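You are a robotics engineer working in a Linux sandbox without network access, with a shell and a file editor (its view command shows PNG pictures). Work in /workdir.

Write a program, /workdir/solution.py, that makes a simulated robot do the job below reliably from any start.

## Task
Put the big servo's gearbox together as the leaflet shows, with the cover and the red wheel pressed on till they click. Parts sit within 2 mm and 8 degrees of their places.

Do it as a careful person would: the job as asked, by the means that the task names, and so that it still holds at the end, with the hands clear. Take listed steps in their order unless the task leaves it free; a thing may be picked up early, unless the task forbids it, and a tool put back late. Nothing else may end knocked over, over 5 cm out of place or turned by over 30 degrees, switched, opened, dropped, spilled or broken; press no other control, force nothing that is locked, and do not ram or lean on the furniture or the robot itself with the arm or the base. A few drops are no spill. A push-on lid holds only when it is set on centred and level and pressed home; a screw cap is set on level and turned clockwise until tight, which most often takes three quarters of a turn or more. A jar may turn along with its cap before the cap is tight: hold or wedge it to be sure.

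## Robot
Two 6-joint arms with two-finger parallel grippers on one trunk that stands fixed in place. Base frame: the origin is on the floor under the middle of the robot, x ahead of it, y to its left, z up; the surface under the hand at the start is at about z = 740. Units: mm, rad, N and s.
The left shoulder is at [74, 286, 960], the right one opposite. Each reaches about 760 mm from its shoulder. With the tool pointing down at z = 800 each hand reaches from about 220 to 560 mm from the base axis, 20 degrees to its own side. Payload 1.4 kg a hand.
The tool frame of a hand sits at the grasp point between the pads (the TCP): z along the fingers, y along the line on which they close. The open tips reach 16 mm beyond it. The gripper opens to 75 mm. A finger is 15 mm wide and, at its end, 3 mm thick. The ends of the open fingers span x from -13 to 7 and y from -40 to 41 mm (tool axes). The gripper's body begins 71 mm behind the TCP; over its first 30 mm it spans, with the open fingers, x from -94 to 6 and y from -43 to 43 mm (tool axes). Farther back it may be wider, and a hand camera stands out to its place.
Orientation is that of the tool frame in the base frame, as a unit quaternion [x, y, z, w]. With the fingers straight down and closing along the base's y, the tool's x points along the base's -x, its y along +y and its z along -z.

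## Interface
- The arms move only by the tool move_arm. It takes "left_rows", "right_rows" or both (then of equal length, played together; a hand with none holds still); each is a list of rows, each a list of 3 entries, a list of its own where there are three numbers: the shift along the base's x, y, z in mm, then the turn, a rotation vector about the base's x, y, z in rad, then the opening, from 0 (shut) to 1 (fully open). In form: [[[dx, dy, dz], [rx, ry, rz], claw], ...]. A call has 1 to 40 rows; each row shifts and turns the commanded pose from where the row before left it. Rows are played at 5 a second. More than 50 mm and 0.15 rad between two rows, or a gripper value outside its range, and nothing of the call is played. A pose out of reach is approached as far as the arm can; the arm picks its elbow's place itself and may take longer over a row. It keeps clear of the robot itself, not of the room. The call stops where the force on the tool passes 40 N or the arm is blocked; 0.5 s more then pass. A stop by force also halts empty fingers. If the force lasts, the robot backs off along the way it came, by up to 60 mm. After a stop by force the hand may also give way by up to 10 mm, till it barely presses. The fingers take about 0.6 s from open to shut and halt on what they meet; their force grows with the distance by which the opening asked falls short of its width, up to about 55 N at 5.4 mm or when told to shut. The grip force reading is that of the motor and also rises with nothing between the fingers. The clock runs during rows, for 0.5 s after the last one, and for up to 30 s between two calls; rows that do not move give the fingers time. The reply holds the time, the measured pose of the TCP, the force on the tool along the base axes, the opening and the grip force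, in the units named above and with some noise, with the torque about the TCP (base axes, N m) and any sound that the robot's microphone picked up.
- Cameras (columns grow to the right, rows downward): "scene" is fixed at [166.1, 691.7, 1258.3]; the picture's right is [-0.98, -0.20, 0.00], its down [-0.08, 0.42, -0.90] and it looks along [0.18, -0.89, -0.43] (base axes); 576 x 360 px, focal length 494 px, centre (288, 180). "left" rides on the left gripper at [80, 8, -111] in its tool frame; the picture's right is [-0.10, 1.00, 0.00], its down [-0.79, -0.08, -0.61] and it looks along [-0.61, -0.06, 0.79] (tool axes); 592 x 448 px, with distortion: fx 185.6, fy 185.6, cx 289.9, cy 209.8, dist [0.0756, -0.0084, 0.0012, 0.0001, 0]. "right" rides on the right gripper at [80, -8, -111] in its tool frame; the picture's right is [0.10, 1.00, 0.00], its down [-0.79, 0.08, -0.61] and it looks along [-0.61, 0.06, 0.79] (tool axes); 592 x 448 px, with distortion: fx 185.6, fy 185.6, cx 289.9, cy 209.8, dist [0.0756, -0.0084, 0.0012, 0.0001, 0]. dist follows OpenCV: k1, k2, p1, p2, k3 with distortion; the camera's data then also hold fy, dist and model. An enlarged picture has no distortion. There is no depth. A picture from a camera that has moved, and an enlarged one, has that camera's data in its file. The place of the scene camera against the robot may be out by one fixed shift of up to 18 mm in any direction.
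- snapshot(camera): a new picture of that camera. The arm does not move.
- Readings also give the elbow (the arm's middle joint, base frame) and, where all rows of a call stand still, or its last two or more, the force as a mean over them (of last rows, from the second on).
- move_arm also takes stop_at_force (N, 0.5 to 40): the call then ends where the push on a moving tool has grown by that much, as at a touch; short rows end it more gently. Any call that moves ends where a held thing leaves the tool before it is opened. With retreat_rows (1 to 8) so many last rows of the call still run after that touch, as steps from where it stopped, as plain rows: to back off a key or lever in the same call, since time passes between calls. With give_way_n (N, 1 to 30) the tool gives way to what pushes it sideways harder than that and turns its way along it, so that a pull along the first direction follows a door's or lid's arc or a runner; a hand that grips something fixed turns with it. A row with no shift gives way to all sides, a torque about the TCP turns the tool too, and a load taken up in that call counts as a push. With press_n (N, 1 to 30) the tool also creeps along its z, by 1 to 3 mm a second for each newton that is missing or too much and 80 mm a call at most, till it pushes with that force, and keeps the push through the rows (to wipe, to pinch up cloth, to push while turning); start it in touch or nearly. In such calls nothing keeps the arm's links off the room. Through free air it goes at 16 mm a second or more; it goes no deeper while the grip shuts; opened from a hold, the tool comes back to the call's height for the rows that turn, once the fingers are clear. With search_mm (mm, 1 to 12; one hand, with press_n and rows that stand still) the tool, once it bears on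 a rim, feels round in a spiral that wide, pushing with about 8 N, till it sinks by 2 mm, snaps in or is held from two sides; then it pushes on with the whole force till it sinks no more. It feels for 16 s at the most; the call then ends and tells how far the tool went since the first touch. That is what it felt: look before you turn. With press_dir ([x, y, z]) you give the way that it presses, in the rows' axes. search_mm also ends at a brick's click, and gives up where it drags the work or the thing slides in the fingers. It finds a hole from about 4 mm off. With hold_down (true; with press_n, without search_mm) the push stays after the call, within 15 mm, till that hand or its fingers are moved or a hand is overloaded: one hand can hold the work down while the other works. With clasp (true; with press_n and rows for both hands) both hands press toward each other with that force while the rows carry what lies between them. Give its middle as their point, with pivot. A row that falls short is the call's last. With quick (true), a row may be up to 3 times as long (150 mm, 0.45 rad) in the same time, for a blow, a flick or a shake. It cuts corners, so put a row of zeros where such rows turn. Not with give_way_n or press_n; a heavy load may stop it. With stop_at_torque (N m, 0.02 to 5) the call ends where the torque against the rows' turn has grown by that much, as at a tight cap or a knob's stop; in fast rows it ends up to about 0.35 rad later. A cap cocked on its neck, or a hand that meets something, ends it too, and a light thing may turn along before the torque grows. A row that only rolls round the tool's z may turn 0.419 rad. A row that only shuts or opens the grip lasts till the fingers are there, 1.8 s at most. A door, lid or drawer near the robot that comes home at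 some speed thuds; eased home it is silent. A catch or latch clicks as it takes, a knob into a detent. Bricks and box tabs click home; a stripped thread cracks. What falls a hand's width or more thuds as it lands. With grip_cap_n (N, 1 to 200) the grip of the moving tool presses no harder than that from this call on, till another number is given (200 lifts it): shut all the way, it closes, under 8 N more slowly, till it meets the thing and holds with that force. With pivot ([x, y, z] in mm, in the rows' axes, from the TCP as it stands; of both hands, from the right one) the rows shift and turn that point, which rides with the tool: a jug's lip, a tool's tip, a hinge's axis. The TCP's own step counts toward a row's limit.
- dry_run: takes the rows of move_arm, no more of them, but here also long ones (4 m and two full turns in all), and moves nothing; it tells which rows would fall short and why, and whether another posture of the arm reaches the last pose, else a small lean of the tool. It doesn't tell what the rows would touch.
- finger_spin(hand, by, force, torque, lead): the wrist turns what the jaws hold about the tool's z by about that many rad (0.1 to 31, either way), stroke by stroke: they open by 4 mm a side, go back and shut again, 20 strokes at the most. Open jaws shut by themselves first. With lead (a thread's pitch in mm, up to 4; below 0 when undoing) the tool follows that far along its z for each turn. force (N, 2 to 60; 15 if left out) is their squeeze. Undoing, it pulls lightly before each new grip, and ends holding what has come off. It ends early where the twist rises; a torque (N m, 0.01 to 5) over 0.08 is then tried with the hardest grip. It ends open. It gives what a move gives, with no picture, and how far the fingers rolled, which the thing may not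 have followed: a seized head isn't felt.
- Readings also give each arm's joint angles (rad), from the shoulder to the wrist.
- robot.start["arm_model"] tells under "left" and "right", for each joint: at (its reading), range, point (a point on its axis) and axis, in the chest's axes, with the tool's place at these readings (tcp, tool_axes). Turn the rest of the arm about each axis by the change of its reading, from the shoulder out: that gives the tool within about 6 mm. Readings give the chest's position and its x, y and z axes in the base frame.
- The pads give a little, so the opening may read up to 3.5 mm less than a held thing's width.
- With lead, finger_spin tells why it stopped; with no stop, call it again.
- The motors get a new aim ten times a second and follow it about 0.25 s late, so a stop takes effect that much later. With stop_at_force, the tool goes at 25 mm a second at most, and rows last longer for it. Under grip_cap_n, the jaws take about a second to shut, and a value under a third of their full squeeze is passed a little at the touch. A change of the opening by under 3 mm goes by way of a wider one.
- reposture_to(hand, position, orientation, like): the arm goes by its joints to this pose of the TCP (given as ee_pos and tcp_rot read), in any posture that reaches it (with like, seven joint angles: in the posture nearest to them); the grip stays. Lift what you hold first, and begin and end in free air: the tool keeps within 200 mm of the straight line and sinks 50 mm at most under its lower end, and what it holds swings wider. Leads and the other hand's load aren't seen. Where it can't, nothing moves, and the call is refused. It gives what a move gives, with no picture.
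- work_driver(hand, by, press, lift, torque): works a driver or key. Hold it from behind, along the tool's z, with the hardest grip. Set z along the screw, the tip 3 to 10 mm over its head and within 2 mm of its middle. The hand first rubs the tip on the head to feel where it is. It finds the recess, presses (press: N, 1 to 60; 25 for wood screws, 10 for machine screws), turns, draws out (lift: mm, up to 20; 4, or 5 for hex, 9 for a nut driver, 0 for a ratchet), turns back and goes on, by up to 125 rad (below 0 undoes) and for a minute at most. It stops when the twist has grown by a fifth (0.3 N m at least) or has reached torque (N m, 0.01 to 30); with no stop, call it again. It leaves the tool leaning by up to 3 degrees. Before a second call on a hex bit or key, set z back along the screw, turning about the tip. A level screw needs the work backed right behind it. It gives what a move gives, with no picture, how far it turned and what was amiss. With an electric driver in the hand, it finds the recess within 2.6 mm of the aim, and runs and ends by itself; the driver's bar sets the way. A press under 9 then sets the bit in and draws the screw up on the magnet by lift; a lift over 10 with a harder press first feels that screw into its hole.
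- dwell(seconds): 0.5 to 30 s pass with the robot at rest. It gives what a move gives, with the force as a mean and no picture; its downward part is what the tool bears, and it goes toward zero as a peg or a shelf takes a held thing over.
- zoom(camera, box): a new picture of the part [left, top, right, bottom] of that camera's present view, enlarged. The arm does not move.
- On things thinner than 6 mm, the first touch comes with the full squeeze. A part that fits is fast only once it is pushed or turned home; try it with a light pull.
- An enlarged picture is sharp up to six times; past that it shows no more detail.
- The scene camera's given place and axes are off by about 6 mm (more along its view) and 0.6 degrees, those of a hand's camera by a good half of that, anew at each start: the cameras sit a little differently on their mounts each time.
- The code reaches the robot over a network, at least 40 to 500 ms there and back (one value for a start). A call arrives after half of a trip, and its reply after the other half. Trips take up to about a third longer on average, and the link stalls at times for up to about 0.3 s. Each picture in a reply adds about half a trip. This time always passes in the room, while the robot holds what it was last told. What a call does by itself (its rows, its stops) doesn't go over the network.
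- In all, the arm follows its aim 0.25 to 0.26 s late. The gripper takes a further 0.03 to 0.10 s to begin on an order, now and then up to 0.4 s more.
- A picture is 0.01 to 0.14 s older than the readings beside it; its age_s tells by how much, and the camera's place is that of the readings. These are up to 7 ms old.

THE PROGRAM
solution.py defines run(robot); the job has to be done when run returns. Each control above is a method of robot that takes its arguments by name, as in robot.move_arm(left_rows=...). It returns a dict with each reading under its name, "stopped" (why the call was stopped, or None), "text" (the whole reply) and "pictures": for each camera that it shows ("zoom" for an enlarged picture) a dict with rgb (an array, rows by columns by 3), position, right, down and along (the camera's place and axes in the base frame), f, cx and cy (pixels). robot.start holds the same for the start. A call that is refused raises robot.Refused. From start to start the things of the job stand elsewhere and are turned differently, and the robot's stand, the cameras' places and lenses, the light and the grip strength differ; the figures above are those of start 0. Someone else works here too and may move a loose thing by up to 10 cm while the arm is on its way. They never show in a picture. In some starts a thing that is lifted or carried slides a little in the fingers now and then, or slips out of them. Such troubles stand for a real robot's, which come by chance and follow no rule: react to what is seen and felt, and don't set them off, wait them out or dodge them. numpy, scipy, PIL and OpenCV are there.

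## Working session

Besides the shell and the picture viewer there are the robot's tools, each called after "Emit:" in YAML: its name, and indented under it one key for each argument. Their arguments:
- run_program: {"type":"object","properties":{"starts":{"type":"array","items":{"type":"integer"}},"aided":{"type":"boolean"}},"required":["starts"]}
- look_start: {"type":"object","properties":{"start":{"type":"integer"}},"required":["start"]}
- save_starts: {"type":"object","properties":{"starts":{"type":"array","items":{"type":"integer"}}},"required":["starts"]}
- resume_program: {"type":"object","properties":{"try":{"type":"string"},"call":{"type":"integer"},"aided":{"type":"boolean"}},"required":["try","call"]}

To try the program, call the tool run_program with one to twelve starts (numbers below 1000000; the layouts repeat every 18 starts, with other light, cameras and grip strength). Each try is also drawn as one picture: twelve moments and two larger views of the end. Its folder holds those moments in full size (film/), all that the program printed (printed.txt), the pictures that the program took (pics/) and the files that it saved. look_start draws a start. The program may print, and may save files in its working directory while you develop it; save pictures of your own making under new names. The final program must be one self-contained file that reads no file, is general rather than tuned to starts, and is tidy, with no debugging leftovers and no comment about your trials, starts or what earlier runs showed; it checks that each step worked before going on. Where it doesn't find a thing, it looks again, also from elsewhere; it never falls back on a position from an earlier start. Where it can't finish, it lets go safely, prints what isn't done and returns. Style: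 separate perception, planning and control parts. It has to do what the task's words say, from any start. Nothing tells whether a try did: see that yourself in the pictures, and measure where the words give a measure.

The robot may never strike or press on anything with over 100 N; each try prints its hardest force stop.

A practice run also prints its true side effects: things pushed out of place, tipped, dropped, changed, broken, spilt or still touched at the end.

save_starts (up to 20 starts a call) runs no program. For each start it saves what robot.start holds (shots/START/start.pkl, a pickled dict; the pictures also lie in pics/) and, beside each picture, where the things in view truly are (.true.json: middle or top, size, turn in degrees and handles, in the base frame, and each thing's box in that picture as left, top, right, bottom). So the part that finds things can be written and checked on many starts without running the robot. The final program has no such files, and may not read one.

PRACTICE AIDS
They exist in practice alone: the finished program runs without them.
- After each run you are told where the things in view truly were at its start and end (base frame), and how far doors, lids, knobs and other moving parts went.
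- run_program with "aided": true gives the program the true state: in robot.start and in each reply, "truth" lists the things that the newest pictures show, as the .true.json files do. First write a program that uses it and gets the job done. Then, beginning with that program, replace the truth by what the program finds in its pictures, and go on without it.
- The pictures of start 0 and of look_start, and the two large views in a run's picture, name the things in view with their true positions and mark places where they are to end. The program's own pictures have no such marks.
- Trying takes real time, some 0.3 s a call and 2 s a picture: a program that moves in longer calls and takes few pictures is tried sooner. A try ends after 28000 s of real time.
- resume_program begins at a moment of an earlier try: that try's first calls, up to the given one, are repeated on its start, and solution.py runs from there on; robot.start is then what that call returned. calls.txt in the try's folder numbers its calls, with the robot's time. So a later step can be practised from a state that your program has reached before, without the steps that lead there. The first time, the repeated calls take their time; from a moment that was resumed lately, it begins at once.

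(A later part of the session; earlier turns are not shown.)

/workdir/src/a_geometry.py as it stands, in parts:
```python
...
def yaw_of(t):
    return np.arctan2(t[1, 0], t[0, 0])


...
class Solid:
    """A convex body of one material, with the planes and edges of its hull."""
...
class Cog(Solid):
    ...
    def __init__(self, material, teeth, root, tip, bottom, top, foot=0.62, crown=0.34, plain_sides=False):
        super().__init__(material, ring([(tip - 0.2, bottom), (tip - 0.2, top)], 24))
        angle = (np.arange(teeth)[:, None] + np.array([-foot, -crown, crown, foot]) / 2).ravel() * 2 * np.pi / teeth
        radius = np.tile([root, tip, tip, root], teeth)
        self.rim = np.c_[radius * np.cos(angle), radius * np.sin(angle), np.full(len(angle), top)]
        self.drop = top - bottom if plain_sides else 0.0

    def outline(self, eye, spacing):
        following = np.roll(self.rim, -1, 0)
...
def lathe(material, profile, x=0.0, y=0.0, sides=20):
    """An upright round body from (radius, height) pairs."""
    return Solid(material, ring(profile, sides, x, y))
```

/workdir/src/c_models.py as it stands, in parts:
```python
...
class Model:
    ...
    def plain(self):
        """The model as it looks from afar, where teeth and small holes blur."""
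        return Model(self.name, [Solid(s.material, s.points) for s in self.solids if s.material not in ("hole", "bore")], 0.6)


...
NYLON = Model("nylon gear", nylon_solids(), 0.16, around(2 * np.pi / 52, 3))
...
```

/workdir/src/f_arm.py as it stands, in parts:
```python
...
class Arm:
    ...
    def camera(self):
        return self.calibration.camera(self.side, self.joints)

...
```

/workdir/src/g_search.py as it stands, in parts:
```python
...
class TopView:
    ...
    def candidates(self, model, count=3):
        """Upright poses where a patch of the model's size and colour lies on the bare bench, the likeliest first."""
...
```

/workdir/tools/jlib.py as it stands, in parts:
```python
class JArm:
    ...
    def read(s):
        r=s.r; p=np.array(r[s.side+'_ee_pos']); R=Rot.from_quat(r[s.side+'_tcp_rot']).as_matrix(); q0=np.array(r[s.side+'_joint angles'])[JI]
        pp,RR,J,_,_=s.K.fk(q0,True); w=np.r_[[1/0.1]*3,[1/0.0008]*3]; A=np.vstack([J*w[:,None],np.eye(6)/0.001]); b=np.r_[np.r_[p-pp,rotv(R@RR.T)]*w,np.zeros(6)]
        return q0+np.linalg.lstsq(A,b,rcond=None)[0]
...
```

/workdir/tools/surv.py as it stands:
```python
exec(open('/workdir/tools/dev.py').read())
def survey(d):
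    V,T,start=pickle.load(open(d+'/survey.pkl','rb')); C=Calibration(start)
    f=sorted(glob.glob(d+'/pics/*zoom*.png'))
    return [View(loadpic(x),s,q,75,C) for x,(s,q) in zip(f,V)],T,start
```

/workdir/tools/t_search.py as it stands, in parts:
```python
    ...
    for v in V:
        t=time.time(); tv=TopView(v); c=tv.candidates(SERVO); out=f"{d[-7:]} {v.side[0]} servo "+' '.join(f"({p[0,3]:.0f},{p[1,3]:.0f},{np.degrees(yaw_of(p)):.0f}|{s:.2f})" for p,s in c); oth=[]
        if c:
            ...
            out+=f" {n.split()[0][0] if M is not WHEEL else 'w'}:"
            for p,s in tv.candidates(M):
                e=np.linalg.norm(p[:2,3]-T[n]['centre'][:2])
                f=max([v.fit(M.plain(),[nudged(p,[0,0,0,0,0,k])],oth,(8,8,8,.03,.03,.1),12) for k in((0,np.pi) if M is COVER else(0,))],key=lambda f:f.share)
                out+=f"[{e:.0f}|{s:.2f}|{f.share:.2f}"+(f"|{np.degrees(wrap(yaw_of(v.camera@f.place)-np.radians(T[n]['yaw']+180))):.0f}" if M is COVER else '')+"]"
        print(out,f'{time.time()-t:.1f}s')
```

Emit:
run_program:
  starts: [24,25,26,27,28,29,30,31,32,33,34,35]
  aided: true

```text
start 24: the program ran to its end; ended at 5 s after 4 calls; force stops 0; side effects: none; picture: runs/026_start24/film.png
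truly, at the start (base frame, mm): nylon gear middle [561.0, 45.0, 746.0], turned 130.0 degrees; output gear middle [359.0, -26.0, 753.0], turned -62.0 degrees; gear cover middle [385.0, 76.0, 751.0], turned 34.0 degrees; servo wheel middle [523.0, -55.0, 745.0], turned 70.0 degrees; cracked propeller middle [315.0, -390.0, 746.0], turned -90.0 degrees; spinner nut middle [380.0, -315.0, 755.0], turned -90.0 degrees; scrap tray middle [435.0, -595.0, 752.0], turned -90.0 degrees; new propeller middle [445.0, -250.0, 746.0], turned 0.0 degrees; plywood rib middle [480.0, -759.0, 763.0], turned -90.0 degrees; plywood rib middle [480.0, -785.0, 763.0], turned -90.0 degrees
truly, at the end (base frame, mm): nylon gear middle [561.0, 45.0, 746.0], turned 130.0 degrees; output gear middle [359.0, -26.0, 753.0], turned -62.0 degrees; gear cover middle [385.0, 76.0, 751.0], turned 34.0 degrees; servo wheel middle [523.0, -55.0, 745.0], turned 70.0 degrees; spinner nut middle [380.0, -315.0, 755.0], turned -90.0 degrees; new propeller middle [445.0, -250.0, 746.0], turned 0.0 degrees; cracked propeller middle [315.0, -390.0, 746.0], turned -90.0 degrees

start 25: the program ran to its end; ended at 5 s after 4 calls; force stops 0; side effects: none; picture: runs/026_start25/film.png
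truly, at the start (base frame, mm): nylon gear middle [260.0, -214.0, 746.0], turned 84.0 degrees; output gear middle [300.0, -70.0, 753.0], turned 146.0 degrees; gear cover middle [384.0, 38.0, 751.0], turned -71.0 degrees; servo wheel middle [308.0, -148.0, 745.0], turned 162.0 degrees; new propeller middle [395.0, -400.0, 746.0], turned 0.0 degrees; spinner nut middle [330.0, -465.0, 755.0], turned -90.0 degrees; leaflet middle [602.0, -86.0, 873.0], turned -104.0 degrees; cracked propeller middle [265.0, -540.0, 746.0], turned -90.0 degrees
truly, at the end (base frame, mm): nylon gear middle [260.0, -214.0, 746.0], turned 84.0 degrees; output gear middle [300.0, -70.0, 753.0], turned 146.0 degrees; gear cover middle [384.0, 38.0, 751.0], turned -71.0 degrees; servo wheel middle [308.0, -148.0, 745.0], turned 162.0 degrees; new propeller middle [395.0, -400.0, 746.0], turned 0.0 degrees; leaflet middle [602.0, -86.0, 873.0], turned -104.0 degrees; spinner nut middle [330.0, -465.0, 755.0], turned -90.0 degrees

start 26: the program ran to its end; ended at 4 s after 4 calls; force stops 0; side effects: none; picture: runs/026_start26/film.png
truly, at the start (base frame, mm): nylon gear middle [483.0, 54.0, 746.0], turned -99.0 degrees; output gear middle [278.0, 78.0, 753.0], turned 64.0 degrees; gear cover middle [362.0, -149.0, 751.0], turned 40.0 degrees; servo wheel middle [329.0, 165.0, 745.0], turned 60.0 degrees; new propeller middle [345.0, -300.0, 746.0], turned 0.0 degrees; spinner nut middle [280.0, -365.0, 755.0], turned -90.0 degrees; leaflet middle [641.0, -2.0, 873.0], turned -84.0 degrees; cracked propeller middle [215.0, -440.0, 746.0], turned -90.0 degrees
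truly, at the end (base frame, mm): nylon gear middle [483.0, 54.0, 746.0], turned -99.0 degrees; output gear middle [278.0, 78.0, 753.0], turned 64.0 degrees; gear cover middle [362.0, -149.0, 751.0], turned 40.0 degrees; servo wheel middle [329.0, 165.0, 745.0], turned 60.0 degrees; new propeller middle [345.0, -300.0, 746.0], turned 0.0 degrees; spinner nut middle [280.0, -365.0, 755.0], turned -90.0 degrees; cracked propeller middle [215.0, -440.0, 746.0], turned -90.0 degrees; leaflet middle [641.0, -2.0, 873.0], turned -84.0 degrees

start 27: the program ran to its end; ended at 4 s after 4 calls; force stops 0; side effects: none; picture: runs/026_start27/film.png
truly, at the start (base frame, mm): nylon gear middle [437.0, -53.0, 746.0], turned 140.0 degrees; output gear middle [398.0, 255.0, 753.0], turned 56.0 degrees; gear cover middle [276.0, -56.0, 751.0], turned 13.0 degrees; servo wheel middle [359.0, 139.0, 745.0], turned 8.0 degrees; new propeller middle [395.0, -250.0, 746.0], turned 0.0 degrees; spinner nut middle [330.0, -315.0, 755.0], turned -90.0 degrees; cracked propeller middle [265.0, -390.0, 746.0], turned -90.0 degrees
truly, at the end (base frame, mm): nylon gear middle [437.0, -53.0, 746.0], turned 140.0 degrees; output gear middle [398.0, 255.0, 753.0], turned 56.0 degrees; gear cover middle [276.0, -56.0, 751.0], turned 13.0 degrees; servo wheel middle [359.0, 139.0, 745.0], turned 8.0 degrees; new propeller middle [395.0, -250.0, 746.0], turned 0.0 degrees; spinner nut middle [330.0, -315.0, 755.0], turned -90.0 degrees; cracked propeller middle [265.0, -390.0, 746.0], turned -90.0 degrees

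start 28: the program ran to its end; ended at 5 s after 4 calls; force stops 0; side effects: none; picture: runs/026_start28/film.png
truly, at the start (base frame, mm): nylon gear middle [410.0, 149.0, 746.0], turned -168.0 degrees; output gear middle [359.0, 121.0, 753.0], turned 119.0 degrees; gear cover middle [517.0, 9.0, 751.0], turned -118.0 degrees; servo wheel middle [367.0, -54.0, 745.0], turned -90.0 degrees; spinner nut middle [380.0, -265.0, 755.0], turned -90.0 degrees; new propeller middle [445.0, -200.0, 746.0], turned 0.0 degrees; cracked propeller middle [315.0, -340.0, 746.0], turned -90.0 degrees; leaflet middle [756.0, 110.0, 873.0], turned -98.0 degrees
truly, at the end (base frame, mm): nylon gear middle [410.0, 149.0, 746.0], turned -168.0 degrees; output gear middle [359.0, 121.0, 753.0], turned 119.0 degrees; gear cover middle [517.0, 9.0, 751.0], turned -118.0 degrees; servo wheel middle [367.0, -54.0, 745.0], turned -90.0 degrees; spinner nut middle [380.0, -265.0, 755.0], turned -90.0 degrees; new propeller middle [445.0, -200.0, 746.0], turned 0.0 degrees; cracked propeller middle [315.0, -340.0, 746.0], turned -90.0 degrees

start 29: the program ran to its end; ended at 5 s after 4 calls; force stops 0; side effects: none; picture: runs/026_start29/film.png
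truly, at the start (base frame, mm): nylon gear middle [301.0, 34.0, 746.0], turned 161.0 degrees; output gear middle [365.0, -131.0, 753.0], turned 135.0 degrees; gear cover middle [399.0, -275.0, 751.0], turned 89.0 degrees; servo wheel middle [324.0, -272.0, 745.0], turned 118.0 degrees; spinner nut middle [330.0, -465.0, 755.0], turned -90.0 degrees; new propeller middle [395.0, -400.0, 746.0], turned 0.0 degrees; cracked propeller middle [265.0, -540.0, 746.0], turned -90.0 degrees; leaflet middle [684.0, -570.0, 873.0], turned -90.0 degrees; scrap tray middle [385.0, -745.0, 752.0], turned -90.0 degrees; leaflet middle [673.0, -121.0, 873.0], turned -92.0 degrees
truly, at the end (base frame, mm): nylon gear middle [301.0, 34.0, 746.0], turned 161.0 degrees; output gear middle [365.0, -131.0, 753.0], turned 135.0 degrees; gear cover middle [399.0, -275.0, 751.0], turned 89.0 degrees; servo wheel middle [324.0, -272.0, 745.0], turned 118.0 degrees; new propeller middle [395.0, -400.0, 746.0], turned 0.0 degrees; spinner nut middle [330.0, -465.0, 755.0], turned -90.0 degrees; leaflet middle [673.0, -121.0, 873.0], turned -92.0 degrees

start 30: the program ran to its end; ended at 4 s after 4 calls; force stops 0; side effects: none; picture: runs/026_start30/film.png
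truly, at the start (base frame, mm): nylon gear middle [418.0, -94.0, 746.0], turned -107.0 degrees; output gear middle [497.0, -119.0, 753.0], turned 36.0 degrees; gear cover middle [517.0, 16.0, 751.0], turned -72.0 degrees; servo wheel middle [319.0, 40.0, 745.0], turned 172.0 degrees; new propeller middle [395.0, -300.0, 746.0], turned 0.0 degrees; spinner nut middle [330.0, -365.0, 755.0], turned -90.0 degrees; cracked propeller middle [265.0, -440.0, 746.0], turned -90.0 degrees; leaflet middle [680.0, 37.0, 873.0], turned -89.0 degrees
truly, at the end (base frame, mm): nylon gear middle [418.0, -94.0, 746.0], turned -107.0 degrees; output gear middle [497.0, -119.0, 753.0], turned 36.0 degrees; gear cover middle [517.0, 16.0, 751.0], turned -72.0 degrees; servo wheel middle [319.0, 40.0, 745.0], turned 172.0 degrees; new propeller middle [395.0, -300.0, 746.0], turned 0.0 degrees; spinner nut middle [330.0, -365.0, 755.0], turned -90.0 degrees; cracked propeller middle [265.0, -440.0, 746.0], turned -90.0 degrees; leaflet middle [680.0, 37.0, 873.0], turned -89.0 degrees

start 31: the program ran to its end; ended at 5 s after 4 calls; force stops 0; side effects: none; picture: runs/026_start31/film.png
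truly, at the start (base frame, mm): nylon gear middle [312.0, -20.0, 746.0], turned -37.0 degrees; output gear middle [510.0, -96.0, 753.0], turned -163.0 degrees; gear cover middle [320.0, -167.0, 751.0], turned 76.0 degrees; servo wheel middle [432.0, -251.0, 745.0], turned 0.0 degrees; new propeller middle [395.0, -400.0, 746.0], turned 0.0 degrees; spinner nut middle [330.0, -465.0, 755.0], turned -90.0 degrees; cracked propeller middle [265.0, -540.0, 746.0], turned -90.0 degrees; leaflet middle [665.0, -82.0, 873.0], turned -91.0 degrees
truly, at the end (base frame, mm): nylon gear middle [312.0, -20.0, 746.0], turned -37.0 degrees; output gear middle [510.0, -96.0, 753.0], turned -163.0 degrees; gear cover middle [320.0, -167.0, 751.0], turned 76.0 degrees; servo wheel middle [432.0, -251.0, 745.0], turned 0.0 degrees; new propeller middle [395.0, -400.0, 746.0], turned 0.0 degrees; spinner nut middle [330.0, -465.0, 755.0], turned -90.0 degrees; leaflet middle [665.0, -82.0, 873.0], turned -91.0 degrees

start 32: the program ran to its end; ended at 5 s after 4 calls; force stops 0; side effects: none; picture: runs/026_start32/film.png
truly, at the start (base frame, mm): nylon gear middle [417.0, -235.0, 746.0], turned 67.0 degrees; output gear middle [392.0, -162.0, 753.0], turned 38.0 degrees; gear cover middle [253.0, -147.0, 751.0], turned -76.0 degrees; servo wheel middle [283.0, -59.0, 745.0], turned 134.0 degrees; new propeller middle [345.0, -350.0, 746.0], turned 0.0 degrees; spinner nut middle [280.0, -415.0, 755.0], turned -90.0 degrees; cracked propeller middle [215.0, -490.0, 746.0], turned -90.0 degrees; leaflet middle [632.0, -47.0, 873.0], turned -99.0 degrees
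truly, at the end (base frame, mm): nylon gear middle [417.0, -235.0, 746.0], turned 67.0 degrees; output gear middle [392.0, -162.0, 753.0], turned 38.0 degrees; gear cover middle [253.0, -147.0, 751.0], turned -76.0 degrees; servo wheel middle [283.0, -59.0, 745.0], turned 134.0 degrees; new propeller middle [345.0, -350.0, 746.0], turned 0.0 degrees; spinner nut middle [280.0, -415.0, 755.0], turned -90.0 degrees; leaflet middle [632.0, -47.0, 873.0], turned -99.0 degrees; cracked propeller middle [215.0, -490.0, 746.0], turned -90.0 degrees

start 33: the program ran to its end; ended at 5 s after 4 calls; force stops 0; side effects: none; picture: runs/026_start33/film.png
truly, at the start (base frame, mm): nylon gear middle [485.0, -117.0, 746.0], turned 80.0 degrees; output gear middle [317.0, 16.0, 753.0], turned 39.0 degrees; gear cover middle [353.0, -211.0, 751.0], turned 102.0 degrees; servo wheel middle [346.0, 141.0, 745.0], turned 170.0 degrees; new propeller middle [345.0, -350.0, 746.0], turned 0.0 degrees; spinner nut middle [280.0, -415.0, 755.0], turned -90.0 degrees; leaflet middle [661.0, -60.0, 873.0], turned -78.0 degrees; cracked propeller middle [215.0, -490.0, 746.0], turned -90.0 degrees
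truly, at the end (base frame, mm): nylon gear middle [485.0, -117.0, 746.0], turned 80.0 degrees; output gear middle [317.0, 16.0, 753.0], turned 39.0 degrees; gear cover middle [353.0, -211.0, 751.0], turned 102.0 degrees; servo wheel middle [346.0, 141.0, 745.0], turned 170.0 degrees; new propeller middle [345.0, -350.0, 746.0], turned 0.0 degrees; spinner nut middle [280.0, -415.0, 755.0], turned -90.0 degrees; cracked propeller middle [215.0, -490.0, 746.0], turned -90.0 degrees; leaflet middle [661.0, -60.0, 873.0], turned -78.0 degrees

start 34: the program ran to its end; ended at 4 s after 4 calls; force stops 0; side effects: none; picture: runs/026_start34/film.png
truly, at the start (base frame, mm): nylon gear middle [366.0, 12.0, 746.0], turned -93.0 degrees; output gear middle [310.0, 209.0, 753.0], turned 90.0 degrees; gear cover middle [277.0, -41.0, 751.0], turned 111.0 degrees; servo wheel middle [432.0, 42.0, 745.0], turned -154.0 degrees; new propeller middle [345.0, -200.0, 746.0], turned 0.0 degrees; spinner nut middle [280.0, -265.0, 755.0], turned -90.0 degrees; leaflet middle [640.0, 107.0, 873.0], turned -88.0 degrees; cracked propeller middle [215.0, -340.0, 746.0], turned -90.0 degrees
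truly, at the end (base frame, mm): nylon gear middle [366.0, 12.0, 746.0], turned -93.0 degrees; output gear middle [310.0, 209.0, 753.0], turned 90.0 degrees; gear cover middle [277.0, -41.0, 751.0], turned 111.0 degrees; servo wheel middle [432.0, 42.0, 745.0], turned -154.0 degrees; new propeller middle [345.0, -200.0, 746.0], turned 0.0 degrees; spinner nut middle [280.0, -265.0, 755.0], turned -90.0 degrees; cracked propeller middle [215.0, -340.0, 746.0], turned -90.0 degrees; leaflet middle [640.0, 107.0, 873.0], turned -88.0 degrees; leaflet middle [634.0, -370.0, 873.0], turned -90.0 degrees

start 35: the program ran to its end; ended at 6 s after 4 calls; force stops 0; side effects: none; picture: runs/026_start35/film.png
truly, at the start (base frame, mm): nylon gear middle [452.0, -144.0, 746.0], turned -71.0 degrees; output gear middle [412.0, 13.0, 753.0], turned 61.0 degrees; gear cover middle [424.0, 156.0, 751.0], turned 20.0 degrees; servo wheel middle [347.0, 79.0, 745.0], turned 65.0 degrees; new propeller middle [445.0, -350.0, 746.0], turned 0.0 degrees; spinner nut middle [380.0, -415.0, 755.0], turned -90.0 degrees; cracked propeller middle [315.0, -490.0, 746.0], turned -90.0 degrees; leaflet middle [721.0, 11.0, 873.0], turned -92.0 degrees
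truly, at the end (base frame, mm): nylon gear middle [452.0, -144.0, 746.0], turned -71.0 degrees; output gear middle [412.0, 13.0, 753.0], turned 61.0 degrees; gear cover middle [424.0, 156.0, 751.0], turned 20.0 degrees; servo wheel middle [347.0, 79.0, 745.0], turned 65.0 degrees; new propeller middle [445.0, -350.0, 746.0], turned 0.0 degrees; spinner nut middle [380.0, -415.0, 755.0], turned -90.0 degrees; cracked propeller middle [315.0, -490.0, 746.0], turned -90.0 degrees
```

```bash
cd /workdir && python3 - <<'E'
s=open('src/a_geometry.py').read()
s=s.replace('''        self.drop = top - bottom if plain_sides else 0.0
''','''        self.drop = top - bottom if plain_sides else 0.0
        self.blurred = lathe(material, [((root + tip) / 2, z) for z in (top - self.drop - 0.1, top)], sides=32)
''')
open('src/a_geometry.py','w').write(s)
s=open('src/c_models.py').read()
s=s.replace('''[Solid(s.material, s.points) for s in self.solids if s.material not in ("hole", "bore")], 0.6)''','''[s.blurred if isinstance(s, Cog) else s for s in self.solids if s.material != "hole"], 0.6)''')
open('src/c_models.py','w').write(s)
s=open('tools/t_search.py').read()
s=s.replace("for p,s in tv.candidates(M):","for p,s in tv.candidates(M,4 if M is NYLON else 2):")
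s=s.replace("""out+=f"[{e:.0f}|{s:.2f}|{f.share:.2f}"+""","""
                if e>70 and f.share<0.6: continue
                out+=f"[{e:.0f}|{s:.2f}|{f.share:.2f}|{f.count}|{(v.camera@f.place)[2,3]-(S[2,3] if oth else 740):.0f}"+""").replace("out+='\\n     '","pass").replace("""+' '.join(f"({p[0,3]:.0f},{p[1,3]:.0f},{np.degrees(yaw_of(p)):.0f}|{s:.2f})" for p,s in c)""","").replace("print(out,f'{time.time()-t:.1f}s')","print(out.replace('0.','.'))")
open('tools/t_search.py','w').write(s)
E
(python3 tools/t_search.py 'runs/025*' > /tmp/a.txt; python3 tools/t_search.py 'runs/026_start2[4-6]' >> /tmp/a.txt) & python3 tools/t_search.py 'runs/026_start[23][0-57-9]' > /tmp/b.txt; wait; cat /tmp/a.txt; grep -v "start2[45]" /tmp/b.txt
```

```text
start18 l servo  fit .97 .92 [382. -33. 739.] 93 n: o:[11|.85|.84|129|6] g:[4|.61|.97|230|12|2][361|.47|.77|105|10|40] w:[7|.84|.70|102|-2]
start18 r servo  fit .97 .92 [388. -2. 742.] 90 n:[11|.85|1.00|94|-6] o: g:[12|.78|.99|301|0|0] w:[10|.88|.99|102|-12]
start19 l servo  fit .91 .85 [433.  68. 737.] 89 n:[4|.91|1.00|94|-1] o:[1|.91|.99|129|4] g:[7|.90|1.00|303|6|-0][41|.35|.40|303|8|-1] w:[11|.89|1.00|102|-2]
start19 r servo  fit .90 .91 [453.  88. 766.] -92 n:[440|.65|.76|41|-22][50|.62|.90|72|-21][335|.58|.73|33|-21] o: g:[31|.89|1.00|303|-9|-2] w:[34|.95|1.00|102|-18]
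start20 l servo  fit .97 .93 [403.  -4. 731.] 96 n:[39|.69|1.00|93|3] o:[46|.94|.85|103|3] g:[30|.84|.98|303|1|5] w:[19|.93|1.00|102|-3]
start20 r servo  fit .97 .91 [397.  -5. 757.] 93 n:[44|.65|1.00|96|-6][292|.56|.71|42|-13] o:[36|.94|.98|110|-11] g:[26|.91|1.00|301|-7|4] w:[27|.91|1.00|102|-12]
start21 l servo  fit .97 .91 [393.  12. 749.] 91 n: o:[7|.94|.97|106|-8] g:[16|.76|.96|303|-2|1] w:
start21 r servo  fit .97 .91 [393.  41. 761.] 86 n:[33|.75|.94|96|-13] o:[74|.65|.72|93|-17] g:[41|.69|.97|303|1|-4] w:[35|.98|.99|102|-12]
start22 l servo  fit .97 .92 [369. -16. 725.] 88 n:[26|.81|1.00|94|4] o:[29|.85|.83|132|9] g:[50|.64|.96|214|3|-2] w:[44|.85|.47|102|13]
start22 r servo  fit .98 .92 [391. -12. 745.] 93 n:[15|.78|1.00|93|-3] o:[9|.87|.99|129|-6] g:[24|.92|1.00|303|0|3][40|.34|.34|303|3|-176] w:[24|.46|1.00|70|-4]
start23 l servo  fit .97 .92 [381. -47. 746.] 89 n:[13|.88|1.00|94|-5] o:[15|.88|.94|133|-8] g:[6|.64|1.00|162|5|-0] w:[20|.80|1.00|75|-7]
start23 r servo  fit .97 .91 [38. -22. 739.] 91 n: o:[10|.94|.97|109|3] g:[8|.82|1.00|301|4|1] w:[8|.94|1.00|102|-7]
start24 l servo  fit .93 .87 [489.  72. 737.] 90 n: o:[6|.94|.97|110|-2] g:[4|.85|1.00|303|-1|0] w:[8|.84|.88|103|1]
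start24 r servo  fit .97 .90 [462.  72. 726.] 91 n:[47|.67|.82|96|13] o:[26|.88|.91|125|10] g:[25|.92|1.00|303|10|1] w:[39|.79|.50|102|14]
start25 l servo  fit .96 .93 [451. -9. 761.] 91 n: o:[24|.92|.95|109|-17] g:[30|.79|1.00|303|-5|1] w:[32|.32|1.00|42|-22]
start25 r servo  fit .88 .83 [433. -75. 74.] 91 n:[2|.85|1.00|94|-3] o:[4|.85|.98|129|-6] g:[6|.86|1.00|303|-1|1] w:[3|.90|.99|102|-9]
start26 l servo  fit .98 .86 [389.  18. 734.] 90 n:[7|.80|1.00|92|3] o:[3|.88|.83|129|3] g:[16|.61|.86|246|8|-2] w:[1|.94|1.00|102|-6]
start26 r servo  fit .46 .42 [382.  15. 755.] 98 n:[5|.80|1.00|96|0] o:[2|.89|.99|110|5] g:[4|.92|1.00|301|4|0] w:[4|.32|1.00|44|-2]
start27 l servo  fit .93 .88 [436.  65. 741.] 88 n:[7|.72|1.00|95|-1] o:[7|.88|.97|118|-4] g:[9|.69|.99|297|-5|-3] w:[4|.89|1.00|102|-9]
start27 r servo  fit .96 .91 [437.  73. 737.] 91 n:[3|.79|1.00|94|2] o: g:[2|.82|1.00|301|2|0] w:[1|.92|1.00|102|-6]
start28 l servo  fit .98 .93 [473. 149. 727.] 94 n:[33|.85|1.00|94|5] o:[29|.88|.85|129|8] g:[44|.76|1.00|301|-3|4] w:[31|.92|.59|102|10]
start28 r servo  fit .98 .91 [481. 12. 741.] 89 n:[6|.79|1.00|96|0][249|.60|.63|103|-0] o:[3|.96|.99|104|2] g:[8|.80|1.00|303|3|-2][47|.35|.66|303|6|179] w:[7|.96|1.00|102|-7]
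start29 l servo  fit .97 .91 [427. -83. 727.] 89 n:[12|.85|1.00|94|3] o:[21|.94|.88|104|8] g: w:
start29 r servo  fit .89 .84 [433. -77. 739.] 92 n:[8|.77|1.00|94|1] o:[3|.87|.94|132|-2] g:[3|.91|1.00|303|0|2][37|.34|.37|303|4|-178] w:[2|.95|1.00|102|-6]
start30 l servo  fit .97 .93 [428.  33. 723.] 91 n:[38|.79|.80|95|15] o:[44|.92|.57|103|17] g:[35|.86|1.00|288|1|2] w:[19|.90|.64|102|11]
start30 r servo  fit .95 .89 [414.  18. 728.] 95 n:[19|.80|1.00|94|5] o:[19|.89|.82|108|10] g:[31|.78|1.00|282|-2|7] w:[34|.87|.99|102|-7]
start31 l servo  fit .97 .93 [467. -8. 749.] 93 n:[28|.82|1.00|94|-6] o:[40|.80|.95|107|-5] g:[44|.65|1.00|207|5|4] w:[49|.85|1.00|108|-9]
start31 r servo  fit .88 .83 [436. -71. 748.] 92 n:[6|.84|1.00|94|-5] o:[13|.89|.99|105|-5] g:[8|.87|1.00|301|-1|2] w:[12|.96|.98|102|-9]
start32 l servo  fit .97 .91 [39. -34. 742.] 90 n: o:[4|.96|.95|104|-3] g: w:[6|.88|1.00|102|-8]
start32 r servo  fit .98 .91 [384. -52. 728.] 88 n:[25|.76|1.00|94|10] o:[24|.88|.92|132|6] g:[18|.75|1.00|301|11|-2] w:[22|.86|1.00|102|-3]
start33 l servo  fit .98 .92 [405. -4. 749.] 94 n:[34|.73|1.00|97|-3] o:[22|.92|.98|116|-7] g:[47|.38|.39|164|-11|42] w:[14|.94|1.00|102|-14]
start33 r servo  fit .97 .91 [377. -17. 745.] 91 n:[17|.79|1.00|94|-3] o:[16|.91|.97|114|-1] g:[15|.92|1.00|301|-6|0][27|.31|.34|301|-3|-0] w:[22|.79|.99|70|-5]
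start34 l servo  fit .93 .89 [384.  87. 752.] 88 n:[40|.80|1.00|94|-2] o:[29|.87|1.00|129|-12] g:[31|.73|.97|248|11|-1] w:[43|.94|1.00|102|-5]
start34 r servo  fit .96 .92 [386. 123. 74.] 91 n:[2|.81|1.00|94|-2] o: g:[1|.90|1.00|301|2|0] w:[0|.90|.99|102|-8]
start35 l servo  fit .97 .92 [476. -37. 733.] 90 n:[16|.74|1.00|97|5][386|.61|.62|99|14] o:[14|.93|.99|110|3] g:[13|.93|1.00|303|3|-0] w:[12|.91|1.00|102|-2]
start35 r servo  fit .95 .90 [488. -33. 731.] 91 n:[6|.81|1.00|94|5] o:[13|.93|1.00|109|4] g:[16|.86|1.00|303|3|2] w:[14|.90|1.00|102|-5]
```

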